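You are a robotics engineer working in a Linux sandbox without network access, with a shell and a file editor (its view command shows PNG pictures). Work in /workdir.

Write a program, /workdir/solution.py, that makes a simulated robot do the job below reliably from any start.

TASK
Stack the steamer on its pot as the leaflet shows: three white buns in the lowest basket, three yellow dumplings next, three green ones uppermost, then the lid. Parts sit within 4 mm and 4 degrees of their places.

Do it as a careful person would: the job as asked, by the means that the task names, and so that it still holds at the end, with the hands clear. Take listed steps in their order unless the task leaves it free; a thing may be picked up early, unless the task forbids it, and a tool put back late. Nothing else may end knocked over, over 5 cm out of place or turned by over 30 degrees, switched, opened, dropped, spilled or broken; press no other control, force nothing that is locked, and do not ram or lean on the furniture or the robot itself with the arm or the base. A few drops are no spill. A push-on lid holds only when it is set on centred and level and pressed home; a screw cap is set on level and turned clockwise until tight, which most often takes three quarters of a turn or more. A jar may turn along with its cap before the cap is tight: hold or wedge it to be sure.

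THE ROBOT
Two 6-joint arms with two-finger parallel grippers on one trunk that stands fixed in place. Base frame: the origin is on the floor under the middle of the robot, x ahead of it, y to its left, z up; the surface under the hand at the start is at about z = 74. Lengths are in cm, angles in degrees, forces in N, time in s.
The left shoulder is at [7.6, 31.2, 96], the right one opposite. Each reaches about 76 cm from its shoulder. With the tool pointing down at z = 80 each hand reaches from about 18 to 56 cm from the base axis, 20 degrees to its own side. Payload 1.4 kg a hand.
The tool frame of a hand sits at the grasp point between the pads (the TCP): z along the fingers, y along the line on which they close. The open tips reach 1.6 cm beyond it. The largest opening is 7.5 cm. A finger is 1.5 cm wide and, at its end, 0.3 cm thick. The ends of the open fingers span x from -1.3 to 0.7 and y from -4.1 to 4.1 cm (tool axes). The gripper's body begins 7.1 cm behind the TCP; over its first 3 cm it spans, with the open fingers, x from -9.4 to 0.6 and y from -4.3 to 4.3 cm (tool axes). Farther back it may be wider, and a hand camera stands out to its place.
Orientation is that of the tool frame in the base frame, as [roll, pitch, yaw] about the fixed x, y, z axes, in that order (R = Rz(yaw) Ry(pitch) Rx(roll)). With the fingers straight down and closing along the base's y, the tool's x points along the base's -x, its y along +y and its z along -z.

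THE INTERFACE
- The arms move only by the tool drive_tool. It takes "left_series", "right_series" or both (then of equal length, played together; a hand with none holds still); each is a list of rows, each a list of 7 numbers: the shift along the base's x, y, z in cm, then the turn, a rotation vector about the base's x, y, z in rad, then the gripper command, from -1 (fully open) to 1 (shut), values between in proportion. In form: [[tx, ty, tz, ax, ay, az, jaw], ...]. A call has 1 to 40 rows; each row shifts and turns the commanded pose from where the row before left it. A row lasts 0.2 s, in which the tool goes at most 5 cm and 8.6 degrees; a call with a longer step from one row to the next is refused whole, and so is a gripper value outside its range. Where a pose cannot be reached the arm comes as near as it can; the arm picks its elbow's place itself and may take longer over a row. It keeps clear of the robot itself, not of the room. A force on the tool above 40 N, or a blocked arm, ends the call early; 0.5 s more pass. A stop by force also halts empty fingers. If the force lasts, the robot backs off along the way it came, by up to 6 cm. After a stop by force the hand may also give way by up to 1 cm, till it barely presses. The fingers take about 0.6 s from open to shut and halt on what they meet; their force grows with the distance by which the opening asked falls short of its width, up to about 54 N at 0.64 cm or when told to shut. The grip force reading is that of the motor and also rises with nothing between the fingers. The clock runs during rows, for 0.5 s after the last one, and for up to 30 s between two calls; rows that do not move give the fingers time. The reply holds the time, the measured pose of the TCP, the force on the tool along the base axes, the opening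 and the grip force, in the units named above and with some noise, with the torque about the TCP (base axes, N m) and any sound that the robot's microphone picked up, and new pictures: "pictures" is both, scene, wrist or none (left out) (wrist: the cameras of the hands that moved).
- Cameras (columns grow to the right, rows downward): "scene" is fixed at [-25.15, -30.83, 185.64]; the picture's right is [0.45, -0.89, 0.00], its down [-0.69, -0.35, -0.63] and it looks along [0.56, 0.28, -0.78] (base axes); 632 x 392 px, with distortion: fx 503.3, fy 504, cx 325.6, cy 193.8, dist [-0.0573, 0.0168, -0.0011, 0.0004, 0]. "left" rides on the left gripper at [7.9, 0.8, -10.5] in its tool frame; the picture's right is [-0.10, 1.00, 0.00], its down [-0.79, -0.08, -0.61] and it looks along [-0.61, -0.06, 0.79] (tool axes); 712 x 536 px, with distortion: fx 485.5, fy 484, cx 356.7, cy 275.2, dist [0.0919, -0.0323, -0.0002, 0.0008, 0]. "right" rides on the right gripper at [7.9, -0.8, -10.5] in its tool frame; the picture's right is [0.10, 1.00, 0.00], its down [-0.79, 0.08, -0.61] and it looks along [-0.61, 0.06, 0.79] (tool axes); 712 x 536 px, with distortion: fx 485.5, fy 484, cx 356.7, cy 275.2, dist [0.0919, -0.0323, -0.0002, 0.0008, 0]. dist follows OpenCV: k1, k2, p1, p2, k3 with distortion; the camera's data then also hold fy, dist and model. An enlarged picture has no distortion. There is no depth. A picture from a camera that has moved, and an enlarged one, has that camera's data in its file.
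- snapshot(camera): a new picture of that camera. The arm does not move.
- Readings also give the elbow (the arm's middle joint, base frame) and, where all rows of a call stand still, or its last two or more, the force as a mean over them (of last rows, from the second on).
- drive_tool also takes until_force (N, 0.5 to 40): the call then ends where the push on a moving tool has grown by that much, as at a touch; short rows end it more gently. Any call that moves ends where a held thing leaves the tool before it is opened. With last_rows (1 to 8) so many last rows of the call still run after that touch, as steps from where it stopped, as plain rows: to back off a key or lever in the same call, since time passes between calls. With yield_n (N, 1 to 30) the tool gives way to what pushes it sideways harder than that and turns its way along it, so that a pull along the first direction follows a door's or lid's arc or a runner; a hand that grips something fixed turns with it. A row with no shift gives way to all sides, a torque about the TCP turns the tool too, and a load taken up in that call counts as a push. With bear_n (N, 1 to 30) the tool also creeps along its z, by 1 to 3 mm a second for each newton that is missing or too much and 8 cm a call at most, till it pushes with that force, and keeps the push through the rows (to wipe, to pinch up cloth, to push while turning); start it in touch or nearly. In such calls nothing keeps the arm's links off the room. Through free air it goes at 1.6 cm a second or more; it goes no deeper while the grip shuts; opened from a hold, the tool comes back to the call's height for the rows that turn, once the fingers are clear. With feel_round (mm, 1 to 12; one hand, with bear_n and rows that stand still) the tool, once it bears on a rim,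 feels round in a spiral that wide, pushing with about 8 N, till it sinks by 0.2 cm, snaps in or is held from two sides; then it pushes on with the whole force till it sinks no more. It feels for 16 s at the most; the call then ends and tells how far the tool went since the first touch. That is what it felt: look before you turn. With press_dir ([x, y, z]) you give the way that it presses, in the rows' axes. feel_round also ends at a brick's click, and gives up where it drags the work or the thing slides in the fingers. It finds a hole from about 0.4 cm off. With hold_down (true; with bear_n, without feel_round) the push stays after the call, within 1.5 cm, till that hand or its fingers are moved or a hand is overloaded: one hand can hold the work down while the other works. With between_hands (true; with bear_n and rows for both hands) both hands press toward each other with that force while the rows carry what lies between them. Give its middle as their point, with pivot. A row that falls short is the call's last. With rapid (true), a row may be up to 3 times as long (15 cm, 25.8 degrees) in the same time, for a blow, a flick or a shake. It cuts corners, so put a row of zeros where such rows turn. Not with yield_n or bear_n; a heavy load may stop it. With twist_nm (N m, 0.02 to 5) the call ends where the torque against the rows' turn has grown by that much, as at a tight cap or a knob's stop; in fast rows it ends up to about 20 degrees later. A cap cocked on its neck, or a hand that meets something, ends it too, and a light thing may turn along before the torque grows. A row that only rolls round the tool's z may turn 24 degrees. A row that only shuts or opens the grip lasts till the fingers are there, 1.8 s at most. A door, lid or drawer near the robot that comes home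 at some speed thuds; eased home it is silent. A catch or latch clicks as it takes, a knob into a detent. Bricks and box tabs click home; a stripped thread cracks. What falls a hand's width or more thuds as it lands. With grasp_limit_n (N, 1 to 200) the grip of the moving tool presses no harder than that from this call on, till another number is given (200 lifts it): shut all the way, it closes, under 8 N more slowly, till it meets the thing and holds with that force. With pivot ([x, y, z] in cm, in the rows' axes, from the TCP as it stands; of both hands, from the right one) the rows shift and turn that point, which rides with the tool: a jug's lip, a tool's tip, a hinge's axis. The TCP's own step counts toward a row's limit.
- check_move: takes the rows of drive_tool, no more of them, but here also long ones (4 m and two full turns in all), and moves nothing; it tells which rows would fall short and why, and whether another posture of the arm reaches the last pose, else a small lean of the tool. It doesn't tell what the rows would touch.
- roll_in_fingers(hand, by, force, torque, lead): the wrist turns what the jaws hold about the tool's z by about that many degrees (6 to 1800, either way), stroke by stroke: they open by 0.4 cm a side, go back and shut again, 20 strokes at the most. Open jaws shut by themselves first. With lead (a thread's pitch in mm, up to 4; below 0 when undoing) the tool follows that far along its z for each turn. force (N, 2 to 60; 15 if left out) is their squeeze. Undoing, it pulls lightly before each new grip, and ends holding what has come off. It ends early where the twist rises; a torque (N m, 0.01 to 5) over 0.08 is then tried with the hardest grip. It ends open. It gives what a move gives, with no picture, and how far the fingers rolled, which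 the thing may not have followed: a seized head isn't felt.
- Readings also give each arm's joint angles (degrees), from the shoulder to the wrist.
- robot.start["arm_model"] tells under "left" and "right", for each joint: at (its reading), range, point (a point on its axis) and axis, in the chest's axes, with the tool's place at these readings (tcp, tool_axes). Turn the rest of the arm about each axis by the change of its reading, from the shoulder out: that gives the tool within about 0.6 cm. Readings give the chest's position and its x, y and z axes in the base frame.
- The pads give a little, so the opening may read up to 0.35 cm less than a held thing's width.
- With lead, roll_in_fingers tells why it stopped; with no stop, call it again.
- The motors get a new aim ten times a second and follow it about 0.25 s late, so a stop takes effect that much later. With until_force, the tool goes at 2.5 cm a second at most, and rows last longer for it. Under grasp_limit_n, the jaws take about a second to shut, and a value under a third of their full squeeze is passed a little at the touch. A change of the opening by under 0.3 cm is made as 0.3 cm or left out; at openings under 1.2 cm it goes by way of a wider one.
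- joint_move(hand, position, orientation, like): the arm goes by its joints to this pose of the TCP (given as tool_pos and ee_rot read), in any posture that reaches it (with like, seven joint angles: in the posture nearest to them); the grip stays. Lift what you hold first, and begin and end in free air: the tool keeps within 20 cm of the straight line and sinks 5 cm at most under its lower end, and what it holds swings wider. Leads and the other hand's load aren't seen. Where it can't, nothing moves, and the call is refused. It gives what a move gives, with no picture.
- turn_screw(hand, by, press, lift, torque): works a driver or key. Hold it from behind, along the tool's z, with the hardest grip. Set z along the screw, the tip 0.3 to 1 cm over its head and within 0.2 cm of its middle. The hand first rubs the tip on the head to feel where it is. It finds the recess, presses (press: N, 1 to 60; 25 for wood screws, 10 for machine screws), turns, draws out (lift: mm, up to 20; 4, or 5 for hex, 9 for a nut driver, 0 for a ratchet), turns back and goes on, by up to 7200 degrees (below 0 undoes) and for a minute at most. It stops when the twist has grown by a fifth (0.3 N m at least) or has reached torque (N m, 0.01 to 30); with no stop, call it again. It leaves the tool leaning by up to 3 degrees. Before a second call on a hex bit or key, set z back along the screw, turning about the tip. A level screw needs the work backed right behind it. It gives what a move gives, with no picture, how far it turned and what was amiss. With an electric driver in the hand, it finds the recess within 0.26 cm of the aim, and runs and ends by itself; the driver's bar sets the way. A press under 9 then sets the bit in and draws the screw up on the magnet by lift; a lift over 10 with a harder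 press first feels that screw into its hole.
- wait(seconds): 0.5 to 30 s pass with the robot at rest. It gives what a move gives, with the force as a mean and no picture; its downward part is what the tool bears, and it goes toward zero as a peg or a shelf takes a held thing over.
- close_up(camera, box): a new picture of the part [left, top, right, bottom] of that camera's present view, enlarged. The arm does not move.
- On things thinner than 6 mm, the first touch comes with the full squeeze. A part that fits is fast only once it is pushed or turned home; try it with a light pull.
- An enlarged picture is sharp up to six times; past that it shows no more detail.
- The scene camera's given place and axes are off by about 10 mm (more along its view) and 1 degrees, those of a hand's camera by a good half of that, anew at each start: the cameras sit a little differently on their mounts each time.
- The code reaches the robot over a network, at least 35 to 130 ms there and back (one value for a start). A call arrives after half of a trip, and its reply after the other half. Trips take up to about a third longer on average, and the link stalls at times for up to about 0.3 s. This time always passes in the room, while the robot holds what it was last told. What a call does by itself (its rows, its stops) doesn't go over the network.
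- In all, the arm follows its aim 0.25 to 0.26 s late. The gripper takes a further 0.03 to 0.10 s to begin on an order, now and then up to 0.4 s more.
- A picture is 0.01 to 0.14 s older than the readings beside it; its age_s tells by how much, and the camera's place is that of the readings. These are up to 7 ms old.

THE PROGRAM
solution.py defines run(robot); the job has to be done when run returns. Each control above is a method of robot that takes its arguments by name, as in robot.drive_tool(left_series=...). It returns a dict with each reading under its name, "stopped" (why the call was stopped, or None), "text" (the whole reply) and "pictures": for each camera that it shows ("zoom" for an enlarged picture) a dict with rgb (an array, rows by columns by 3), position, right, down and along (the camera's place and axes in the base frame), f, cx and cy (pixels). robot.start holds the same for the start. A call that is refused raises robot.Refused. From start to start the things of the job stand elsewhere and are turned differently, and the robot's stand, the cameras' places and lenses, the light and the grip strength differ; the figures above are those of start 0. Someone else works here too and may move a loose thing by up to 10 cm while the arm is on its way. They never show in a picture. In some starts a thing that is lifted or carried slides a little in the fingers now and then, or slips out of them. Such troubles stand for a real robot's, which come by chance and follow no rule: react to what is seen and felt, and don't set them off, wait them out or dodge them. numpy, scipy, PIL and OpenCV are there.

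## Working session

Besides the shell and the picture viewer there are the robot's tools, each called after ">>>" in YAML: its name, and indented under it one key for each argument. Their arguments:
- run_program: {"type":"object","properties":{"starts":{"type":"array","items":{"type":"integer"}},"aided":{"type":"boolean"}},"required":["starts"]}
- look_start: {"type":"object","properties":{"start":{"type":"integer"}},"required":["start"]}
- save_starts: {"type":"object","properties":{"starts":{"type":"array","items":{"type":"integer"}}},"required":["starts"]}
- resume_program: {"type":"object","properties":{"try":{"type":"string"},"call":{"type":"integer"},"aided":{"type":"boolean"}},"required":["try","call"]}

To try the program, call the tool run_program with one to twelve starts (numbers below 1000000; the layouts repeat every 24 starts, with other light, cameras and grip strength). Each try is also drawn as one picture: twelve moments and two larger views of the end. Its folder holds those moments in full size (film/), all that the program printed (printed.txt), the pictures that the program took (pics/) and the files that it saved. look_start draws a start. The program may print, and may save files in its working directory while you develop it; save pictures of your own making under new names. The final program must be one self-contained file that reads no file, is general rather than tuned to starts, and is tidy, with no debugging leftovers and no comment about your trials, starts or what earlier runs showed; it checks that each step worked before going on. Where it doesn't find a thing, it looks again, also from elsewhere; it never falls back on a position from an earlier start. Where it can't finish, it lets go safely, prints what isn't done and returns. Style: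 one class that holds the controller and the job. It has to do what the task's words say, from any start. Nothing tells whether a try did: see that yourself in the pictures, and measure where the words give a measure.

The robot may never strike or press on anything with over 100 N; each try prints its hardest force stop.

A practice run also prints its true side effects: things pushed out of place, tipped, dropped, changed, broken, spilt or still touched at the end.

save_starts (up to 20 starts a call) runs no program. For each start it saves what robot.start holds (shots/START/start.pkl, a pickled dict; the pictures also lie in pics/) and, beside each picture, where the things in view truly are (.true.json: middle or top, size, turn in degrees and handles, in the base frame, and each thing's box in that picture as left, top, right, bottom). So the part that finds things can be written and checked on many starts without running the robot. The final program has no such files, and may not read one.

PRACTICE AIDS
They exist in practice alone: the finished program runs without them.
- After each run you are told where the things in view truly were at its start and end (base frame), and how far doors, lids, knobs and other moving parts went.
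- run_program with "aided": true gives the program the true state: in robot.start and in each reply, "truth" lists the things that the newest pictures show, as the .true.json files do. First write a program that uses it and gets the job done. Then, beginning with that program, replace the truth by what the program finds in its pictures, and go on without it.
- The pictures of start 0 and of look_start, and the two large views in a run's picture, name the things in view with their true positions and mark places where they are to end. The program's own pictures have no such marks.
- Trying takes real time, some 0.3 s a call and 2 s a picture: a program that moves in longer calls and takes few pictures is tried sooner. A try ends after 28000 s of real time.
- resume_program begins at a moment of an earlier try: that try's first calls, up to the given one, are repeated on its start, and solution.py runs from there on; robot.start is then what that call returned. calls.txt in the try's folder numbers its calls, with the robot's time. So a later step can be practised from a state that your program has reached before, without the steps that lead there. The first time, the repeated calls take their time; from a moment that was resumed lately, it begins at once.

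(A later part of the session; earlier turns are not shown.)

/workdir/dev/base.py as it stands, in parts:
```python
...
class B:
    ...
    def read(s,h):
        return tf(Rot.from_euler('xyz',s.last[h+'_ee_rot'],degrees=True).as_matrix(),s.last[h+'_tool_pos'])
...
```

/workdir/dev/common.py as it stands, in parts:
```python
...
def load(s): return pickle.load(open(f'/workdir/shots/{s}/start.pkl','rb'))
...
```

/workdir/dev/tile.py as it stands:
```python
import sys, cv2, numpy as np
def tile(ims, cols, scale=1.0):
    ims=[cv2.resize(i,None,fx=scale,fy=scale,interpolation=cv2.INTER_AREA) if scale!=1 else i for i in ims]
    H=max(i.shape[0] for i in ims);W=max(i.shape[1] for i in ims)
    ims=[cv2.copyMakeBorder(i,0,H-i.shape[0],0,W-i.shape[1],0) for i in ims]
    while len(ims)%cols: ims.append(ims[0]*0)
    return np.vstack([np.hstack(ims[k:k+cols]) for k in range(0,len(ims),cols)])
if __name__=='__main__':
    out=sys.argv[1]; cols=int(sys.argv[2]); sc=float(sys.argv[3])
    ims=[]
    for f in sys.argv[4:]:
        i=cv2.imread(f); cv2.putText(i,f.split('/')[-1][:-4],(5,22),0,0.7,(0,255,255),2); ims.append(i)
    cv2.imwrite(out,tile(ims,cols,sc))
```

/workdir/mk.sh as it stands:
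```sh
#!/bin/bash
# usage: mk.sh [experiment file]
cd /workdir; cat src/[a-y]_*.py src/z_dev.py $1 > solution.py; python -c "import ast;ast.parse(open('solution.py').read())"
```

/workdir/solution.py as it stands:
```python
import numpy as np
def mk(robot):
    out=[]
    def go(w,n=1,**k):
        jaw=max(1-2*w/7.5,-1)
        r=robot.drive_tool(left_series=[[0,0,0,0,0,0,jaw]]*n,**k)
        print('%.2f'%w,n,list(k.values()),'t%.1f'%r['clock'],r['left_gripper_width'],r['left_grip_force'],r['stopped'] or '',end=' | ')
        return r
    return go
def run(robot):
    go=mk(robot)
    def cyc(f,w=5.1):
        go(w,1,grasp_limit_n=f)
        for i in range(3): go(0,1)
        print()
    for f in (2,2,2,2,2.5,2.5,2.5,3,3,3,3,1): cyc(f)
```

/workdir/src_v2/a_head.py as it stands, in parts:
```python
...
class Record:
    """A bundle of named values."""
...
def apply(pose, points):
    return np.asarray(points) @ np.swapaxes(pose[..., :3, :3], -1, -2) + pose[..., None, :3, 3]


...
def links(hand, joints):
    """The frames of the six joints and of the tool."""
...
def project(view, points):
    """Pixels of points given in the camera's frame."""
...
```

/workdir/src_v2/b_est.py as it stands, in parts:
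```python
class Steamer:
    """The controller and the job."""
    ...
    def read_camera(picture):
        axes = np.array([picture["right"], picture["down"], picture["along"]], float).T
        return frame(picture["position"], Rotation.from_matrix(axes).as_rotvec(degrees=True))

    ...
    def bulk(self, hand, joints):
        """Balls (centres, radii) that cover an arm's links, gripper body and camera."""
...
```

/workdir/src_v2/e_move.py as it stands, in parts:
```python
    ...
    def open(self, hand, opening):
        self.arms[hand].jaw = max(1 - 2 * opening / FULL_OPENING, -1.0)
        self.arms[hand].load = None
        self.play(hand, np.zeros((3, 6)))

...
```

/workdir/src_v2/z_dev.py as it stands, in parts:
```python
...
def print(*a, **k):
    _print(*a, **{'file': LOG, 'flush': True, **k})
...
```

```bash
cd /workdir; ls; ls dev; cat dev/replay.py dev/t15.py dev/brief.py; ls runs 2>/dev/null | tail -30; nproc; free -g
```

```text
dev
mk.sh
pics
runs
shots
solution.py
src
src_v1
src_v2
start0
base.py
brief.py
cal.py
cal2.py
cal3.py
cal4.py
cal5.py
common.py
e1.py
e2.py
e3.py
e4.py
e5.py
e6.py
e7.py
g0.py
kin.py
m0.png
m1.png
m2.png
m3.png
mont.py
off.py
replay.py
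t.png
t1.py
t10.py
t11.py
t12.py
t13.py
t14.py
t15.py
t2.png
t2.py
t3.py
t4.py
t5.py
t6.py
t7.py
t8.py
t9.py
tile.py
x1.py
x2.py
exec(open('/workdir/dev/off.py').read())
import json, re, os, common
def snapshots(run):
    """list of (n, hand, picture loader, posture, loads) rebuilt from a 013-type run"""
    d=f'/workdir/runs/{run}/'
    moves=pickle.load(open(d+'moves.pkl','rb'))
    snaps=[int(l.split()[0]) for l in open(d+'calls.txt') if 'snapshot' in l]
    files=[f for f in sorted(glob.glob(d+'pics/*.png'),key=lambda f:int(os.path.basename(f).split('_')[0])) if '/000_' not in f]
    ev=[(m['n'],0,'move',m) for m in moves]+[(n,1,'snap',f) for n,f in zip(snaps,files)]
    n=0; hand=None
    for l in open(d+'dev.log'):
        m=re.match(r'\s+(look|settleH?) (\d+)',l)
        if m: n=max(n,int(m.group(2)))
        m=re.match(r'plan \w+ \[.*?\] (\w+) \S+ (\S+)',l)
        if m: hand=m.group(1); ev.append((n,2,'open',(hand,float(m.group(2)))))
        m=re.match(r'closed \w+ (\S+)',l)
        if m: ev.append((n,2,'closed',(hand,float(m.group(1)))))
    q0={h:[m for m in moves if m['hand']==h][0]['q0'] for h in HANDS}
    po={h:Record(joints=q0[h],slack=np.zeros(6),opening=7.5) for h in HANDS}; load={h:None for h in HANDS}
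    start={'pictures':{h:json.load(open(d+f'pics/000_{h}.json')) for h in HANDS}}
    for h in HANDS:
        P=forward(h,q0[h]); start[h+'_tool_pos']=P[:3,3]; start[h+'_ee_rot']=Rotation.from_matrix(P[:3,:3]).as_euler('xyz',degrees=True)
        q=q0[h]*((-1,1,1,1,-1,-1) if h=='left' else 1)+(0,0,0,0,90,0); start[h+'_joint angles']=np.insert(q,2,0)
    out=[]
    for n,_,k,x in sorted(ev,key=lambda e:e[:2]):
        if k=='move':
            h=x['hand']; sl=po[h].slack; op=po[h].opening
            for c in np.diff([po[h].joints,*x['path'][:-1],x['q']],axis=0): sl=np.clip(sl-c/BACKLASH,-1,1)
            if load[h] and not x['load']: op+=0.9
            load[h]=x['load']; po[h]=Record(joints=x['q'],slack=sl,opening=op)
        elif k in('open','closed'): po[x[0]]=Record(joints=po[x[0]].joints,slack=po[x[0]].slack,opening=x[1])
        else: out.append(Record(n=n,hand='left' if 'left' in x else 'right',file=x,posture=dict(po),load=dict(load)))
    return start,out
def view(S,s):
    p=json.load(open(s.file[:-4]+'.json')); p['rgb']=cv2.imread(s.file)[...,::-1].copy()
    S.assume(s.posture); v=S.develop(s.hand,p); v.rgb=p['rgb']; v.n=s.n; return v
def truth0(run):
    s=int(run.split('start')[1])%24; T={}
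    for c in ('scene','left','right'):
        for t in common.truth(s,c): T[t['name'],tuple(t['centre'])]=t
    return list(T.values())
exec(open('replay.py').read())
for run in sys.argv[1:]:
    start,sn=snapshots(run); S=Steamer(Record(start=start))
    V=[S.study(view(S,s)) for s in sn[:12]]
    for h in HANDS: S.learn_fingertips([v for v in V if v.hand==h])
    S.rough_in(V); S.covariance*=3
    for h in HANDS: S.learn_fingertips([v for v in V if v.hand==h])
    for v in V: S.enter(v)
    S.find_board(V); print(run,S.board[:3,3],bearing(S.board[:3,0]),[(t['centre'],t['yaw']) for t in truth0(run) if 'board' in t['name']])
    ims=[]
    for v in V[::2]:
        im=v.rgb[...,::-1].copy(); m=v.tints['dark']&~v.tints['yellow']; im[m]=im[m]*.5+(0,0,127); ims.append(im)
    cv2.imwrite('/tmp/a.png',tile(ims,3,.6))
import sys,re
run=sys.argv[1]; lo=int(sys.argv[2]) if len(sys.argv)>2 else 0; hi=int(sys.argv[3]) if len(sys.argv)>3 else 10**9
mode=sys.argv[4] if len(sys.argv)>4 else 'b'
n=0
for l in open(f'/workdir/runs/{run}/dev.log'):
    m=re.match(r'\s+(look|settleH?) (\d+)',l)
    if m: n=int(m.group(2))
    if not lo<=n<=hi: continue
    l=re.sub(r' +',' ',l.rstrip()).replace('[ ','[').replace(' ]',']')
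    if mode=='b':
        if re.match(r' (look|route|viewpoint|setting)|discover',l): continue
        if l.startswith(' settle') and 'True' in l: continue
        print(n,l[:170])
    elif mode=='m':
        if re.match(r' (route|viewpoint)|discover',l): continue
        if l.startswith(' look'):
            p=l.split(' | '); l=' | '.join([p[0]]+[x for x in p[1:] if '*' in x and not x.startswith('sl') or 'MISS' in x])
        print(l[:220])
    else: print(l[:330])
003_start9
004_start9
005_start14
005_start3
005_start9
006_start9
007_start9
008_start14
008_start3
009_start3
010_start0
011_start0
012_start0
012_start5
013_start0
013_start1
013_start10
013_start2
013_start4
013_start6
013_start7
013_start8
014_start0
015_start0
016_start0
017_start0
018_start0
019_start0
2
               total        used        free      shared  buff/cache   available
Mem:               3           0           3           0           0           3
Swap:              0           0           0
```

View /workdir/start0/pics/000_scene.png

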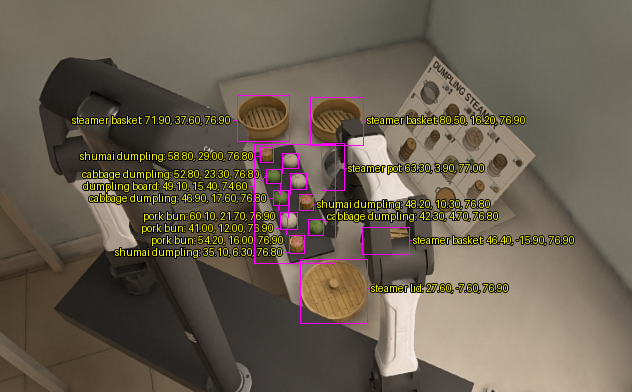

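```bash
cd /workdir; for s in 6 1 8; do echo == $s; grep -n -v "^   \|^discover\|^plan\|^closed\|^reviewed\|^seated" runs/013_start$s/dev.log | cut -c1-200 | head -40; done
```

```text
== 6
15:handles 44.3
480:EVENT 768 stopped in row 19 (left hand): the arm was blocked (forearm on something outside); the commanded pose is now the measured one []
481:SHORT 768 stopped in row 19 (left hand): the arm was blocked (forearm on something outside); the commanded pose is now the measured one []
482:the left hand was stopped
492:the fingers missed the green
496:EVENT 796 stopped in row 5 (left hand): the arm was blocked (forearm on something outside); the commanded pose is now the measured one []
497:SHORT 796 stopped in row 5 (left hand): the arm was blocked (forearm on something outside); the commanded pose is now the measured one []
498:the left hand was stopped
508:the fingers missed the green
519:the fingers missed the green
532:EVENT 883 stopped in row 18 (left hand): the held thing left the tool; the commanded pose is now the measured one ['heard: thud']
533:SHORT 883 stopped in row 18 (left hand): the held thing left the tool; the commanded pose is now the measured one []
534:the left hand was stopped
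536:the green slipped out of the left hand
589:the fingers missed the green
599:the fingers missed the green
609:the fingers missed the green
619:the fingers missed the green
634:the basket is no longer where it was
651:the basket is no longer where it was
668:the basket is no longer where it was
669:Stopped: the step with the green did not succeed
674:Not in place: green, green, lid
675:END 1129 2061.4
== 1
15:handles 44.1
131:EVENT 226 stopped in row 10 (right hand): the held thing left the tool; the commanded pose is now the measured one []
132:SHORT 226 stopped in row 10 (right hand): the held thing left the tool; the commanded pose is now the measured one []
133:the bun slipped out of the right hand
163:SHORT 276 None ['right hand out of reach, approached as far as the arm can: row 1 (row 1: the arm is stretched; short by 0.0 cm and 3.0 degrees)']
164:the right hand was stopped
215:the basket cannot be set down as it is held
233:the basket cannot be set down as it is held
562:the fingers missed the green
588:the fingers missed the green
611:the fingers missed the green
622:no hold was found for a green
671:no hold was found for a green
682:no hold was found for a green
716:a green is no longer where it was
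811:the fingers missed the green
832:EVENT 1254 stopped in row 14 (right hand): the held thing left the tool; the commanded pose is now the measured one []
833:SHORT 1254 stopped in row 14 (right hand): the held thing left the tool; the commanded pose is now the measured one []
834:the green slipped out of the right hand
970:the fingers missed the green
971:Stopped: the step with the green did not succeed
974:Not in place: basket, bun, bun, bun, shumai, basket, green, green, green, lid
975:END 1474 2498.8
== 8
15:handles 46.4
21:a basket is no longer where it was
73:a bun is no longer where it was
88:a bun is no longer where it was
103:a bun is no longer where it was
119:a shumai is no longer where it was
133:a bun is no longer where it was
152:the fingers missed the bun
182:the fingers missed the bun
210:the fingers missed the bun
244:the bun is not seen at its place
270:the fingers missed the bun
290:the fingers missed the bun
310:the fingers missed the bun
330:the fingers missed the bun
356:the fingers missed the bun
357:Stopped: the step with the bun did not succeed
360:Not in place: bun, basket, shumai, shumai, shumai, basket, green, green, green, lid
361:END 520 963.6
```

```bash
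cd /workdir; sed -n 462,500p runs/013_start6/dev.log | cut -c1-260 | sed 's/  */ /g'; ls runs/013_start6 runs/013_start6/film | head -40; sed -n 760,770p runs/013_start6/calls.txt | cut -c1-200
```

```text
 settle 739 True 0 [-0.13 -0.05 0.08 -0.38 -0.27 0.19] -> [-0.13 -0.05 0.08 -0.38 -0.27 0.19]
 look 742 r t1267 1 | gr 0.95/0 e[ 0.08 0.13 -0.06] tl0/0
 settleH 744 True 2 [ 0.22 0.2 -0. -0.13 -0.04 -0.05] -> [ 0.07 -0.07 0. -0.96 0.46 -0.13]
 settle 746 True 2 [-0.12 -0.4 -1.31 -1.96 1.12 -0.15] -> [ 0.03 0.14 0.04 -0.7 -0.19 -0.31]
closed green 3.33 [ 0.1 0.18 0.13 -0.49 -0.45 -0.47]
 look 750 r t1278 1 | gr* 0.96/1 e[ 0.03 0.09 -0.06] tl0/0
 setting merit 0.70 [ 0. 0. 0.1 0. 0. -18. ] held [ 1.2 -0.03 1.81 19.58 -122.4 -11.24]
 route r 0 14 14 ends [2.5 2.7] least 2.5
 look 755 r t1291 2 | ba 0.79/1 e[ 0.06 0.08 -0.09] tl0/0 | gr* 0.96/0 e[ 0.21 -0.34 0.08] tl6/6
 look 757 l t1292 3 | ba 0.86/2 e[ 0.06 0.04 -0.08] tl0/0 | gr 0.93/1 e[-0.05 0.03 -0.1 ] tl0/0 | gr* 0.96/6 e[ 0.2 -0.25 -0.06] tl6/6
 setting merit 0.81 [ 0. 0. 0.1 0. 0. -18. ] held [ 1.3 -0. 1.88 19.32 -122.42 -11.73]
 settle 758 True 1 [-0.06 -0.13 -0.65 -0.1 0.95 0.54] -> [ 0.11 -0. -0.5 0.29 0.38 0.64]
 settleH 760 True 1 [ 0.42 -0.13 -0. 0.1 -0.37 -0.3 ] -> [ 0.07 -0.04 -0. -0.12 0.26 -0.04]
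 settle 761 True 0 [ 0.07 -0.02 0.17 -0.06 0.15 -0.02] -> [ 0.07 -0.02 0.17 -0.06 0.15 -0.02]
plan green [44.3 7.4 75.2] left 0.03 6.1 tilt 39.0 incline -15.0 lean 0.0 heads -132.0 -40.0
 viewpoint r merit -1.3 heading 55 slant 22.0 span 29 roll 0.0
 route r -9 0 0 ends [2.9 9.2] least 2.9
 route l -9 7 0 ends [10.6 1.7] least 1.7
EVENT 768 stopped in row 19 (left hand): the arm was blocked (forearm on something outside); the commanded pose is now the measured one []
SHORT 768 stopped in row 19 (left hand): the arm was blocked (forearm on something outside); the commanded pose is now the measured one []
the left hand was stopped
plan green [44.3 7.4 75.2] left 0.03 6.1 tilt 39.0 incline -15.0 lean 0.0 heads -132.0 -40.0
 viewpoint r merit -1.2 heading 55 slant 22.0 span 29 roll 0.0
 route l -9 0 0 ends [2.2 1.7] least 1.7
 look 774 l t1328 2 | gr 0.97/3 e[-0. 0.19 -0.08] tl0/0
 settle 777 False 3 [-1.92 0.28 -2.08 1.87 4.46 -0.65] -> [-1.17 0.64 -2.45 0.4 2.35 0.47]
 look 780 l t1340 2 | gr 0.91/6 e[-0. 0.2 -0.08] tl0/0
 settleH 783 True 3 [-0.78 0.61 0. 1.08 1.81 0.19] -> [ 0. -0.04 0. -0.58 -1.04 0.09]
 settle 789 False 6 [-2.02 0.8 -6.2 2.45 6.51 0.12] -> [-2.94 1.11 -4.76 2.54 7.52 0.25]
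closed green 0.0 [-2.98 1.13 -4.74 2.59 7.64 0.26]
the fingers missed the green
plan green [44.3 7.4 75.2] left 0.04 6.1 tilt 39.0 incline -15.0 lean 0.0 heads -132.0 -40.0
 viewpoint r merit -1.2 heading 55 slant 22.0 span 29 roll 0.0
 route l -9 0 0 ends [1.3 1.7] least 1.3
EVENT 796 stopped in row 5 (left hand): the arm was blocked (forearm on something outside); the commanded pose is now the measured one []
SHORT 796 stopped in row 5 (left hand): the arm was blocked (forearm on something outside); the commanded pose is now the measured one []
the left hand was stopped
plan green [44.3 7.4 75.2] left 0.03 6.1 tilt 39.0 incline -15.0 lean 0.0 heads -132.0 -40.0
 viewpoint r merit -1.2 heading 55 slant 22.0 span 29 roll 0.0
runs/013_start6:
calls.txt
dev.log
film
film.png
moves.pkl
pics
printed.txt
solution.py
v047.jpg
v051.jpg
v064.jpg
v066.jpg
v070.jpg
v076.jpg
v082.jpg
v086.jpg
v093.jpg
v096.jpg
v1010.jpg
v1014.jpg
v102.jpg
v1029.jpg
v1034.jpg
v1043.jpg
v1048.jpg
v1050.jpg
v1063.jpg
v1068.jpg
v107.jpg
v1078.jpg
v1084.jpg
v1086.jpg
v109.jpg
v1098.jpg
v1102.jpg
v1108.jpg
v1114.jpg
v1116.jpg
v122.jpg
760 1298.9 s drive_tool
761 1300.9 s drive_tool
762 1302.3 s drive_tool
763 1306.5 s drive_tool
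764 1311.1 s check_move
765 1313.5 s drive_tool
766 1314.9 s drive_tool
767 1315.0 s check_move
768 1319.3 s drive_tool
769 1320.1 s joint_move
770 1325.1 s drive_tool
```

```bash
cd /workdir; ./mk.sh; ls runs/013_start6/film; cat dev/off.py; cat > /tmp/q.py <<'E'
exec(open('/workdir/dev/off.py').read())
M=pickle.load(open('/workdir/runs/013_start6/moves.pkl','rb'))
for m in M:
    if 760<m['n']<800 and m['hand']=='left':
        print(m['n'],m['q0'],m['path'][-1],m['q'])
        for q in (m['q0'],m['q']):
            F=links('left',q); print('   ',[f[:3,3].round(1).tolist() for f in F[2:]], apply(F[2],[(-6,0,0),(-6,0,12)]).round(1).tolist())
E
cd dev; python /tmp/q.py
```

```text
00_0s.png
01_58s.png
02_123s.png
03_202s.png
04_322s.png
05_500s.png
06_686s.png
07_899s.png
08_1107s.png
09_1368s.png
10_1692s.png
11_2061s.png
import sys, pickle, time, glob
src=''.join(open(f).read() for f in sorted(glob.glob('/workdir/src/[a-y]_*.py')))
exec(src)
from tile import tile
np.set_printoptions(precision=2,suppress=True,linewidth=190)
KIND={'steamer pot':'pot','steamer basket':'basket','steamer lid':'lid','pork bun':'bun','shumai dumpling':'shumai','cabbage dumpling':'green'}
def loadrun(run):
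    d=pickle.load(open(f'/workdir/runs/{run}/log.pkl','rb'))
    S=Steamer(Record(start=d['start'])); V=[]
    for l in d['log']:
        if l['cam']=='zoom': continue
        po={}
        for h in HANDS:
            q=S.read_joints(l['state'],h); po[h]=Record(joints=q,slack=np.clip((q-l['cmd'][h])/[.15,.5,.5,.5,.4,.4],-1,1),opening=l['state'][h+'_gripper_width'])
        S.posture=po; v=S.develop(l['cam'],l['pic']); v.rgb=l['pic']['rgb']; V.append(v)
    T={}
    for t in d['start']['truth']+sum([l['truth'] for l in d['log'] if l.get('truth')],[]):
        if t['name'] in KIND: T[t['name'],tuple(t['centre'])]=t
    return S,V,list(T.values())
def overlay(v):
    im=v.rgb[...,::-1].copy()
    cs,_=cv2.findContours(v.clear,cv2.RETR_LIST,cv2.CHAIN_APPROX_SIMPLE); cv2.drawContours(im,cs,-1,(255,128,0),1)
    for th,sup,odd,n,px,f in getattr(v,'log',[]):
        for u,k in zip(px,f): cv2.circle(im,tuple((u*16).astype(int).tolist()),14,(0,0,255) if k else (255,0,255),-1,cv2.LINE_AA,4)
        cv2.putText(im,'%s %.2f %.0f'%(th.kind[:2],sup,odd),tuple((px.mean(0)-(35,0)).astype(int).tolist()),0,.5,(255,0,0) if sup>.55 and odd<40 else (0,255,255),2)
    return im
def align(A,B):
    a,b=A.mean(0),B.mean(0); H=(A-a)[:,:2].T@(B-b)[:,:2]; th=np.degrees(np.arctan2(H[0,1]-H[1,0],H[0,0]+H[1,1]))
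    return frame([b[0],b[1],0],[0,0,th])@frame([-a[0],-a[1],0])Traceback (most recent call last):
  File "/tmp/q.py", line 1, in <module>
    exec(open('/workdir/dev/off.py').read())
    ~~~~^^^^^^^^^^^^^^^^^^^^^^^^^^^^^^^^^^^^
  File "<string>", line 4, in <module>
ModuleNotFoundError: No module named 'tile'
```

View /workdir/runs/013_start6/film.png

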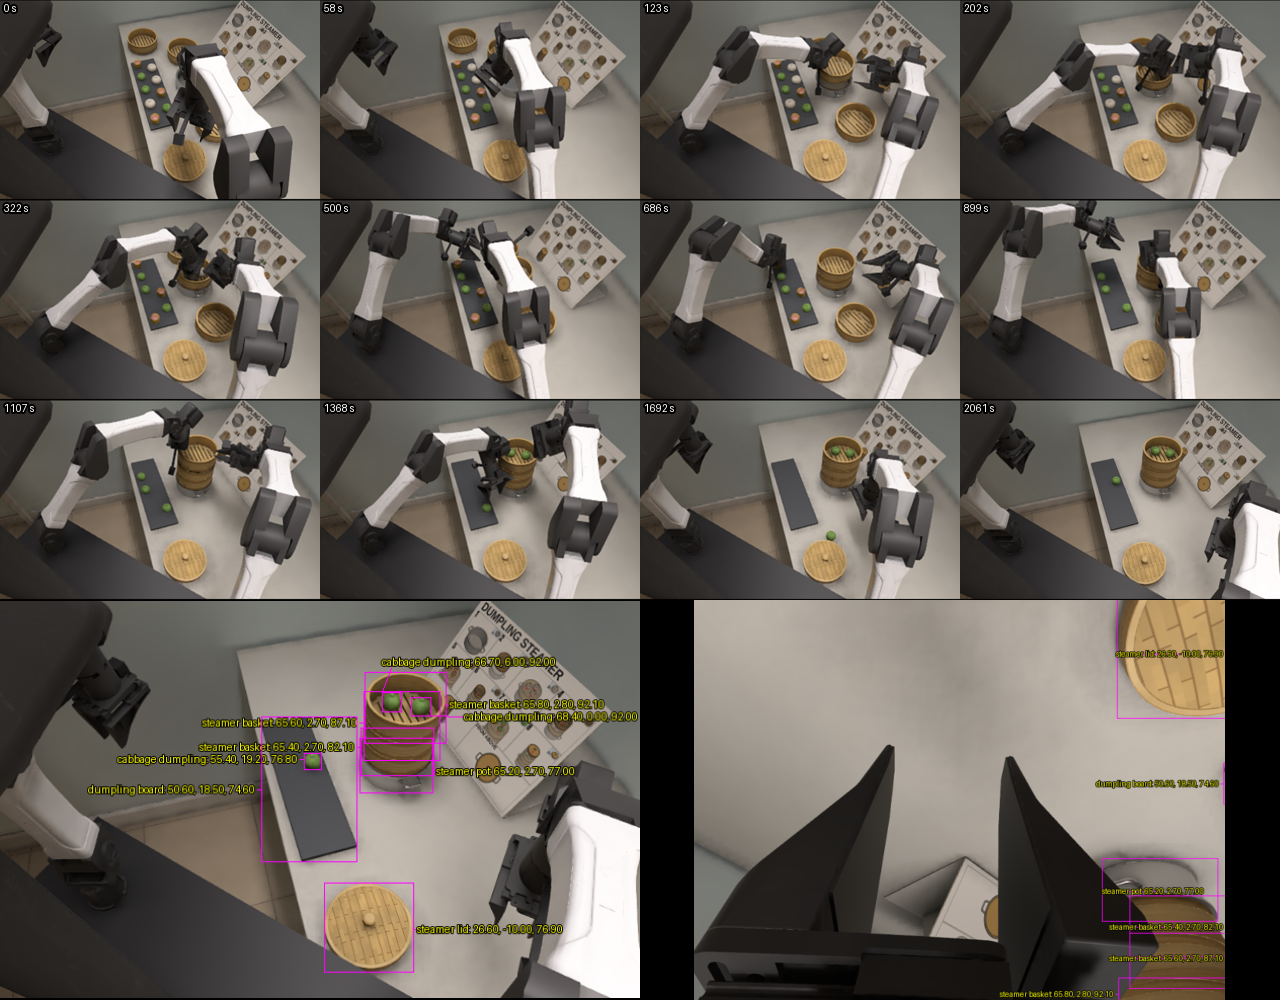

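```bash
cd /workdir/dev; cp /tmp/q.py q.py; python q.py
```

```text
772 [-19.73  54.61  60.69  71.28  38.31  84.7 ] [-20.76  58.59  59.08  74.66  39.55  90.88] [-20.14  56.49  57.5   73.61  39.61  90.7 ]
    [[28.1, 22.1, 111.3], [51.4, 13.7, 106.2], [50.6, 14.0, 98.9], [50.6, 14.0, 98.9], [46.2, 8.3, 83.3]] [[30.6, 21.2, 116.7], [40.8, 17.5, 111.6]]
    [[28.5, 21.7, 110.6], [51.9, 13.2, 106.1], [50.9, 13.5, 98.7], [50.9, 13.5, 98.7], [46.6, 7.5, 83.3]] [[30.8, 20.9, 116.1], [41.1, 17.1, 111.2]]
775 [-20.11  56.5   57.51  73.61  39.7   91.  ] [-20.76  59.3   57.51  76.51  39.7   91.  ] [-20.26  56.82  56.78  74.47  39.62  90.91]
    [[28.6, 21.7, 110.6], [51.9, 13.2, 106.1], [50.9, 13.5, 98.7], [50.9, 13.5, 98.7], [46.6, 7.4, 83.3]] [[30.8, 20.9, 116.1], [41.1, 17.1, 111.2]]
    [[28.6, 21.7, 110.4], [51.9, 13.1, 106.1], [50.9, 13.4, 98.8], [50.9, 13.4, 98.8], [46.5, 7.4, 83.3]] [[30.9, 20.8, 115.9], [41.2, 17.0, 111.1]]
776 [-20.26  56.82  56.78  74.47  39.62  90.91] [-20.91  59.86  56.78  77.1   39.62  90.91] [-21.49  57.6   55.2   76.5   39.6   90.9 ]
    [[28.6, 21.7, 110.4], [51.9, 13.1, 106.1], [50.9, 13.4, 98.8], [50.9, 13.4, 98.8], [46.5, 7.4, 83.3]] [[30.9, 20.8, 115.9], [41.2, 17.0, 111.1]]
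    [[28.6, 21.1, 110.1], [51.8, 12.0, 106.2], [50.7, 12.4, 98.9], [50.7, 12.4, 98.9], [45.7, 6.6, 83.5]] [[30.8, 20.2, 115.7], [41.1, 16.2, 111.0]]
777 [-21.49  57.6   55.2   76.5   39.6   90.9 ] [-21.08  60.73  55.2   78.47  39.29  90.9 ] [-21.1   58.36  53.59  78.25  38.99  90.91]
    [[28.6, 21.1, 110.1], [51.8, 12.0, 106.2], [50.7, 12.4, 98.9], [50.7, 12.4, 98.9], [45.7, 6.6, 83.5]] [[30.8, 20.2, 115.7], [41.1, 16.2, 111.0]]
    [[28.8, 21.2, 109.8], [52.1, 12.2, 106.3], [50.9, 12.7, 99.0], [50.9, 12.7, 99.0], [45.8, 7.1, 83.5]] [[30.9, 20.4, 115.4], [41.3, 16.4, 110.9]]
778 [-21.1   58.36  53.59  78.25  38.99  90.91] [-20.86  63.59  56.2   74.99  39.21  90.7 ] [-21.05  59.05  53.83  73.91  39.41  90.7 ]
    [[28.8, 21.2, 109.8], [52.1, 12.2, 106.3], [50.9, 12.7, 99.0], [50.9, 12.7, 99.0], [45.8, 7.1, 83.5]] [[30.9, 20.4, 115.4], [41.3, 16.4, 110.9]]
    [[29.0, 21.2, 109.6], [52.2, 12.2, 105.6], [51.4, 12.5, 98.2], [51.4, 12.5, 98.2], [47.2, 6.5, 82.7]] [[31.2, 20.3, 115.1], [41.5, 16.3, 110.4]]
781 [-21.04  59.05  53.82  73.89  39.41  90.7 ] [-20.82  59.05  53.82  76.17  39.06  90.7 ] [-20.92  58.73  52.39  78.06  38.81  90.81]
    [[29.0, 21.2, 109.6], [52.2, 12.2, 105.6], [51.4, 12.5, 98.2], [51.4, 12.5, 98.2], [47.2, 6.5, 82.7]] [[31.2, 20.3, 115.1], [41.5, 16.3, 110.4]]
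    [[28.9, 21.2, 109.7], [52.3, 12.3, 106.5], [51.2, 12.7, 99.2], [51.2, 12.7, 99.2], [46.4, 7.1, 83.6]] [[31.0, 20.5, 115.3], [41.4, 16.5, 111.0]]
782 [-20.92  58.73  52.39  78.06  38.81  90.81] [-20.85  58.73  52.39  77.35  38.81  90.81] [-20.75  58.74  51.92  78.1   38.91  90.8 ]
    [[28.9, 21.2, 109.7], [52.3, 12.3, 106.5], [51.2, 12.7, 99.2], [51.2, 12.7, 99.2], [46.4, 7.1, 83.6]] [[31.0, 20.5, 115.3], [41.4, 16.5, 111.0]]
    [[29.0, 21.3, 109.7], [52.4, 12.4, 106.7], [51.3, 12.8, 99.3], [51.3, 12.8, 99.3], [46.7, 7.1, 83.8]] [[31.0, 20.5, 115.3], [41.5, 16.6, 111.1]]
783 [-20.75  58.74  51.92  78.1   38.91  90.8 ] [-20.85  58.74  51.92  77.74  38.91  90.8 ] [-21.08  58.7   51.98  77.78  38.89  90.8 ]
    [[29.0, 21.3, 109.7], [52.4, 12.4, 106.7], [51.3, 12.8, 99.3], [51.3, 12.8, 99.3], [46.7, 7.1, 83.8]] [[31.0, 20.5, 115.3], [41.5, 16.6, 111.1]]
    [[28.9, 21.2, 109.7], [52.3, 12.2, 106.7], [51.3, 12.6, 99.3], [51.3, 12.6, 99.3], [46.6, 6.8, 83.8]] [[30.9, 20.4, 115.3], [41.4, 16.4, 111.1]]
784 [-21.08  58.7   51.98  77.78  38.89  90.8 ] [-21.16  63.7   51.98  78.5   38.74  90.8 ] [-21.16  60.53  50.09  78.47  38.58  90.81]
    [[28.9, 21.2, 109.7], [52.3, 12.2, 106.7], [51.3, 12.6, 99.3], [51.3, 12.6, 99.3], [46.6, 6.8, 83.8]] [[30.9, 20.4, 115.3], [41.4, 16.4, 111.1]]
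    [[29.3, 21.0, 109.0], [52.7, 11.9, 106.0], [51.6, 12.4, 98.7], [51.6, 12.4, 98.7], [46.8, 6.8, 83.1]] [[31.3, 20.2, 114.6], [41.7, 16.2, 110.4]]
785 [-21.16  60.53  50.09  78.47  38.58  90.81] [-21.16  65.53  53.26  77.47  38.58  90.81] [-21.    60.72  50.54  76.14  38.59  90.79]
    [[29.3, 21.0, 109.0], [52.7, 11.9, 106.0], [51.6, 12.4, 98.7], [51.6, 12.4, 98.7], [46.8, 6.8, 83.1]] [[31.3, 20.2, 114.6], [41.7, 16.2, 110.4]]
    [[29.4, 21.0, 108.9], [52.7, 12.1, 105.6], [51.8, 12.4, 98.3], [51.8, 12.4, 98.3], [47.5, 6.6, 82.7]] [[31.4, 20.3, 114.5], [41.8, 16.2, 110.2]]
786 [-21.    60.72  50.54  76.14  38.59  90.79] [-21.07  65.72  50.54  78.87  38.59  90.79] [-21.22  61.6   48.48  78.08  38.61  90.8 ]
    [[29.4, 21.0, 108.9], [52.7, 12.1, 105.6], [51.8, 12.4, 98.3], [51.8, 12.4, 98.3], [47.5, 6.6, 82.7]] [[31.4, 20.3, 114.5], [41.8, 16.2, 110.2]]
    [[29.5, 20.9, 108.6], [52.9, 11.8, 105.8], [51.9, 12.2, 98.4], [51.9, 12.2, 98.4], [47.4, 6.5, 82.9]] [[31.4, 20.1, 114.2], [41.9, 16.0, 110.1]]
787 [-21.22  61.6   48.48  78.08  38.61  90.8 ] [-21.22  66.4   52.67  78.08  38.61  90.8 ] [-21.11  61.04  50.52  75.49  38.6   90.7 ]
    [[29.5, 20.9, 108.6], [52.9, 11.8, 105.8], [51.9, 12.2, 98.4], [51.9, 12.2, 98.4], [47.4, 6.5, 82.9]] [[31.4, 20.1, 114.2], [41.9, 16.0, 110.1]]
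    [[29.4, 21.0, 108.8], [52.7, 12.0, 105.4], [51.9, 12.3, 98.0], [51.9, 12.3, 98.0], [47.6, 6.5, 82.4]] [[31.5, 20.2, 114.4], [41.9, 16.1, 110.0]]
788 [-21.11  61.04  50.52  75.49  38.6   90.7 ] [-21.11  66.04  50.52  78.88  38.6   90.7 ] [-20.98  61.89  48.09  77.89  38.6   90.8 ]
    [[29.4, 21.0, 108.8], [52.7, 12.0, 105.4], [51.9, 12.3, 98.0], [51.9, 12.3, 98.0], [47.6, 6.5, 82.4]] [[31.5, 20.2, 114.4], [41.9, 16.1, 110.0]]
    [[29.6, 20.9, 108.4], [53.0, 12.0, 105.7], [52.1, 12.3, 98.4], [52.1, 12.3, 98.4], [47.6, 6.6, 82.8]] [[31.5, 20.2, 114.1], [42.1, 16.2, 110.0]]
789 [-20.98  61.89  48.09  77.89  38.6   90.8 ] [-20.98  66.47  52.45  78.28  38.6   90.8 ] [-20.91  61.4   49.78  76.28  38.6   90.8 ]
    [[29.6, 20.9, 108.4], [53.0, 12.0, 105.7], [52.1, 12.3, 98.4], [52.1, 12.3, 98.4], [47.6, 6.6, 82.8]] [[31.5, 20.2, 114.1], [42.1, 16.2, 110.0]]
    [[29.5, 21.0, 108.6], [52.9, 12.1, 105.4], [52.0, 12.4, 98.0], [52.0, 12.4, 98.0], [47.7, 6.7, 82.4]] [[31.5, 20.2, 114.2], [42.0, 16.2, 109.9]]
793 [-20.94  61.42  49.6   76.09  38.61  90.8 ] [-19.77  56.39  48.26  80.18  38.84  92.27] [-19.81  56.93  48.71  81.59  39.1   93.1 ]
    [[29.5, 21.0, 108.6], [52.9, 12.1, 105.4], [52.0, 12.4, 98.1], [52.0, 12.4, 98.1], [47.8, 6.6, 82.5]] [[31.5, 20.2, 114.2], [42.0, 16.2, 109.9]]
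    [[28.7, 21.8, 110.4], [52.4, 13.3, 109.6], [51.5, 13.6, 102.2], [51.5, 13.6, 102.2], [47.5, 7.5, 86.7]] [[30.2, 21.3, 116.2], [41.1, 17.4, 112.9]]
```

```bash
cd /workdir; python - <<'E'
import cv2,numpy as np
fs=['02_123s','03_202s','04_322s','06_686s','08_1107s','09_1368s']
ims=[cv2.imread(f'runs/013_start6/film/{f}.png') for f in fs]
print(ims[0].shape)
h,w=ims[0].shape[:2]
c=[cv2.resize(i[:int(h*.6),int(w*.25):int(w*.85)],None,fx=640/(w*.6),fy=640/(w*.6),interpolation=cv2.INTER_CUBIC) for i in ims]
c=[np.clip((i/255.)**.6*255,0,255).astype(np.uint8) for i in c]
cv2.imwrite('/tmp/a.png',np.vstack([np.hstack(c[i:i+2]) for i in (0,2,4)]))
E
```

```text
(400, 640, 3)
```

View /tmp/a.png

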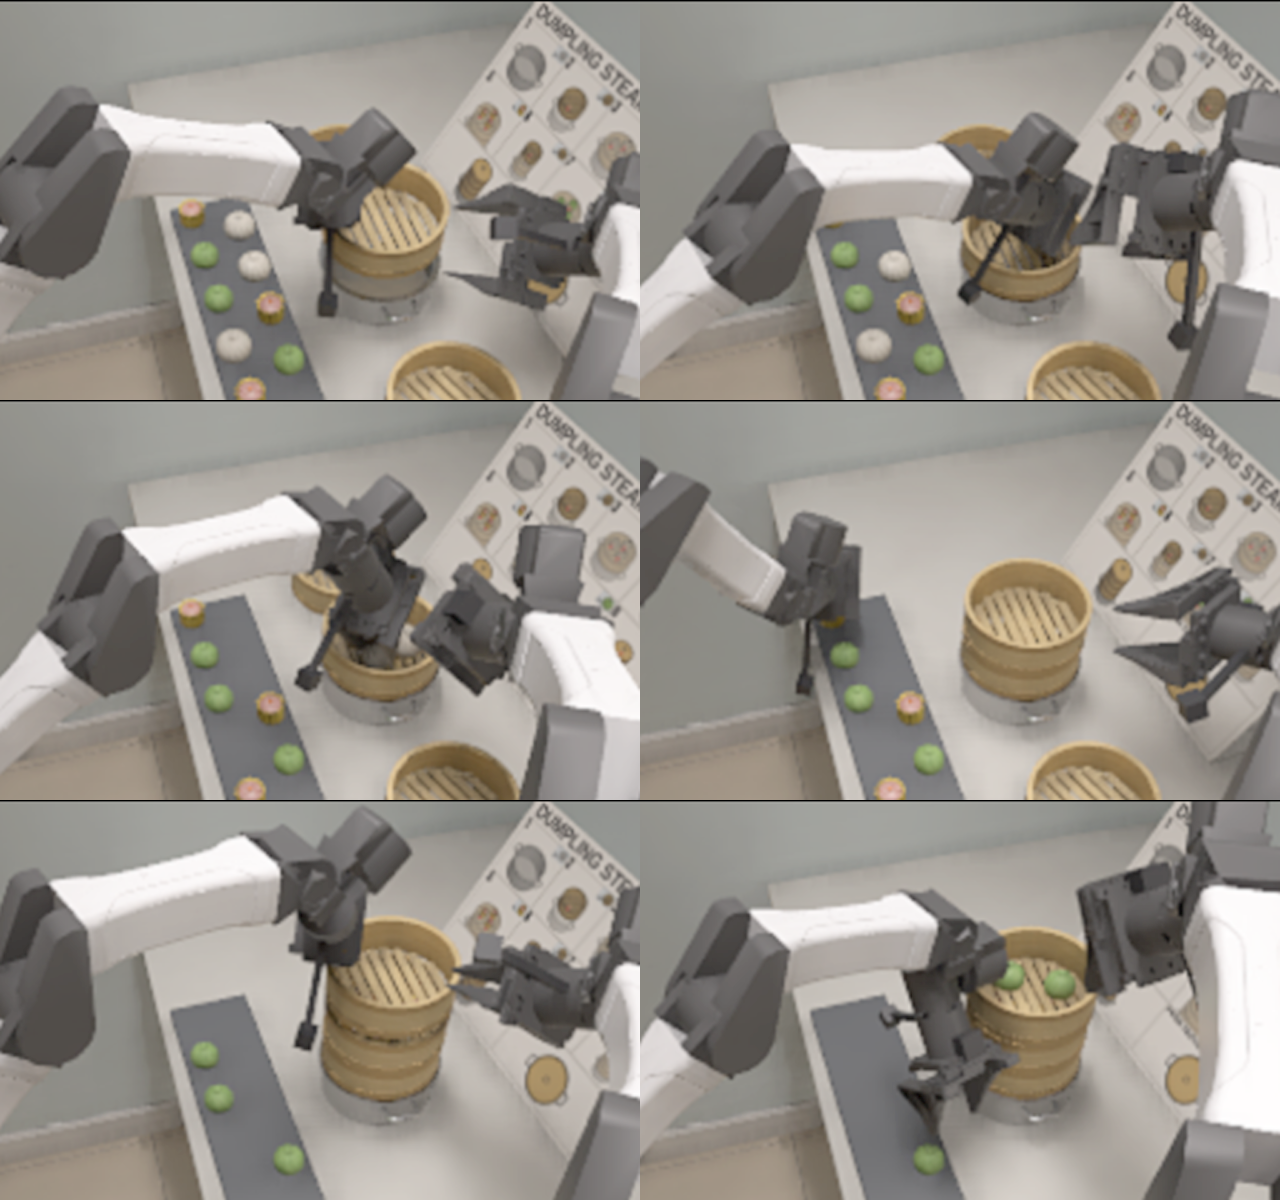

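```bash
cd /workdir/dev; cat > q.py <<'E'
exec(open('/workdir/dev/off.py').read())
ims=[]
for s in (0,1,2,3,4,5,7,9,11):
    st=pickle.load(open(f'/workdir/shots/{s}/start.pkl','rb'))
    S=Steamer(Record(start=st)); p=st['pictures']['scene']; cam=S.read_camera(p)
    v=Record(distortion=p['dist'],focal=np.array([p['f'],p['fy']]),centre=np.array([p['cx'],p['cy']]))
    im=np.clip((np.asarray(p['rgb'])[...,::-1]/255.)**.5*255,0,255).astype(np.uint8); K=3
    im=cv2.resize(im,None,fx=K,fy=K,interpolation=cv2.INTER_CUBIC)
    for h in HANDS:
        q=S.posture[h].joints; c,r=S.bulk(h,q); F=links(h,q)
        for cs,rs,col in ((c,r,(0,200,0)),(apply(F[3],[(-4,0,7.41),(-7,0,7.41)]),(3.4,3.4),(0,0,255))):
            cc=apply(inv(cam),cs)
            for u,z,k in zip(project(v,cc),cc[:,2],rs): cv2.circle(im,tuple(((u+.5)*K).astype(int).tolist()),int(k*v.focal[0]/z*K),col,1)
        u=(project(v,apply(inv(cam),F[4][None,:3,3]))[0]*K).astype(int)
        if 200<u[0]<632*K-200 and 150<u[1]<392*K-250: ims.append(im[u[1]-150:u[1]+250,u[0]-200:u[0]+200].copy())
print(len(ims)); cv2.imwrite('/tmp/a.png',tile(ims[:12],4,.9))
E
python q.py
```

```text
15
```

View /tmp/a.png

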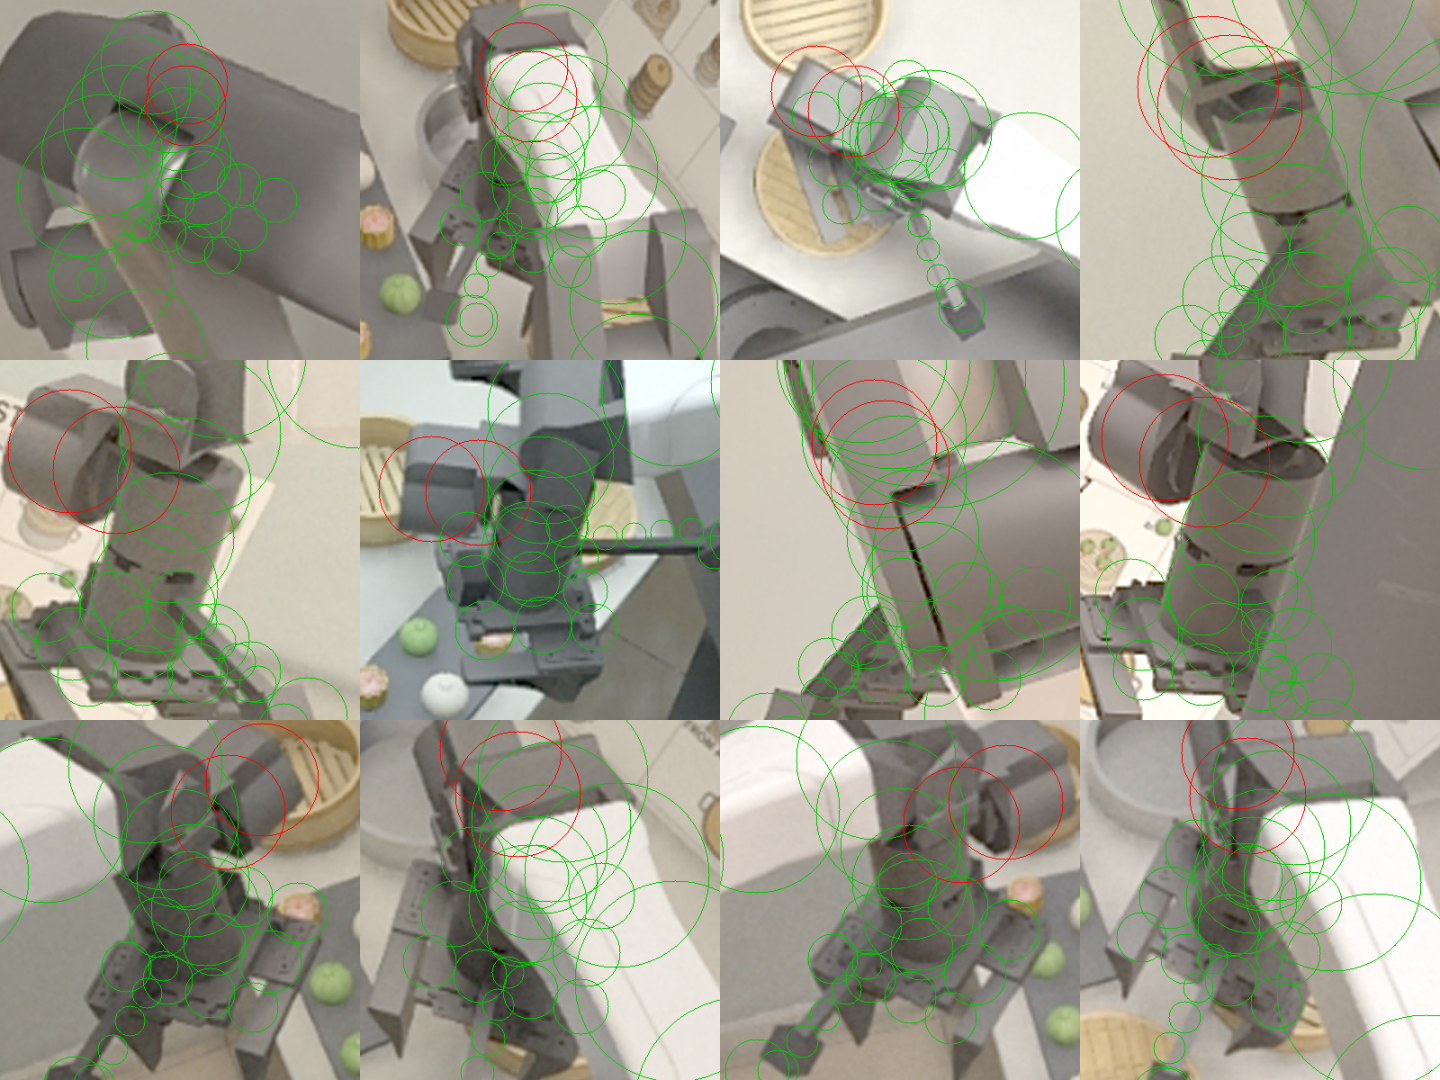

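```bash
cd /workdir; cat dev/g0.py; tail -30 runs/019_start0/solution.py; cat runs/019_start0/dev.log | cut -c1-200 | head -60; cat runs/019_start0/printed.txt | head -40
```

```text
import numpy as np
def mk(robot):
    out=[]
    def go(w,n=1,**k):
        jaw=max(1-2*w/7.5,-1)
        r=robot.drive_tool(left_series=[[0,0,0,0,0,0,jaw]]*n,**k)
        print('%.2f'%w,n,list(k.values()),'t%.1f'%r['clock'],r['left_gripper_width'],r['left_grip_force'],r['stopped'] or '',end=' | ')
        return r
    return go
import numpy as np
def mk(robot):
    out=[]
    def go(w,n=1,**k):
        jaw=max(1-2*w/7.5,-1)
        r=robot.drive_tool(left_series=[[0,0,0,0,0,0,jaw]]*n,**k)
        print('%.2f'%w,n,list(k.values()),'t%.1f'%r['clock'],r['left_gripper_width'],r['left_grip_force'],r['stopped'] or '',end=' | ')
        return r
    return go
def run(robot):
    go=mk(robot)
    def cyc(f,w=5.1):
        go(w,1,grasp_limit_n=f)
        for i in range(3): go(0,1)
        print()
    for f in (2,2,2,2,2.5,2.5,2.5,3,3,3,3,1): cyc(f)
5.10 1 [2] t343.1 4.95 0.1  | 0.00 1 [] t344.8 3.94 3.0  | 0.00 1 [] t345.6 3.96 3.0  | 0.00 1 [] t346.5 3.96 2.7  | 
5.10 1 [2] t347.5 5.15 0.1  | 0.00 1 [] t348.7 4.18 4.8  | 0.00 1 [] t349.6 4.09 2.1  | 0.00 1 [] t350.4 4.09 1.9  | 
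5.10 1 [2] t351.4 5.1 0.0  | 0.00 1 [] t352.7 4.16 6.8  | 0.00 1 [] t353.5 4.07 2.6  | 0.00 1 [] t354.3 4.07 2.5  | 
5.10 1 [2] t355.4 5.06 0.1  | 0.00 1 [] t356.6 4.16 3.4  | 0.00 1 [] t357.4 4.11 2.1  | 0.00 1 [] t358.3 4.11 1.6  | 
5.10 1 [2.5] t359.3 5.1 0.1  | 0.00 1 [] t360.5 4.09 4.0  | 0.00 1 [] t361.3 4.07 1.3  | 0.00 1 [] t362.2 4.07 1.9  | 
5.10 1 [2.5] t363.2 5.06 0.1  | 0.00 1 [] t364.4 4.11 6.1  | 0.00 1 [] t365.2 4.03 2.6  | 0.00 1 [] t366.1 4.03 2.4  | 
5.10 1 [2.5] t367.1 5.13 0.0  | 0.00 1 [] t368.3 4.11 3.7  | 0.00 1 [] t369.1 4.07 2.1  | 0.00 1 [] t369.9 4.07 2.2  | 
5.10 1 [3] t370.9 5.08 0.1  | 0.00 1 [] t372.2 4.09 4.5  | 0.00 1 [] t373.0 4.05 2.8  | 0.00 1 [] t373.8 4.05 2.4  | 
5.10 1 [3] t374.9 5.15 0.0  | 0.00 1 [] t376.5 4.14 4.0  | 0.00 1 [] t377.3 4.09 2.2  | 0.00 1 [] t378.1 4.09 2.1  | 
5.10 1 [3] t379.2 5.1 0.2  | 0.00 1 [] t380.4 4.09 3.5  | 0.00 1 [] t381.2 4.07 2.7  | 0.00 1 [] t382.0 4.07 2.5  | 
5.10 1 [3] t383.1 5.06 0.0  | 0.00 1 [] t384.3 4.14 8.0  | 0.00 1 [] t385.1 4.03 2.7  | 0.00 1 [] t385.9 4.03 2.3  | 
5.10 1 [1] t387.0 5.13 0.1  | 0.00 1 [] t388.2 4.42 0.7  | 0.00 1 [] t389.5 3.96 2.7  | 0.00 1 [] t390.3 3.96 2.7  | cat: runs/019_start0/dev.log: No such file or directory
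```

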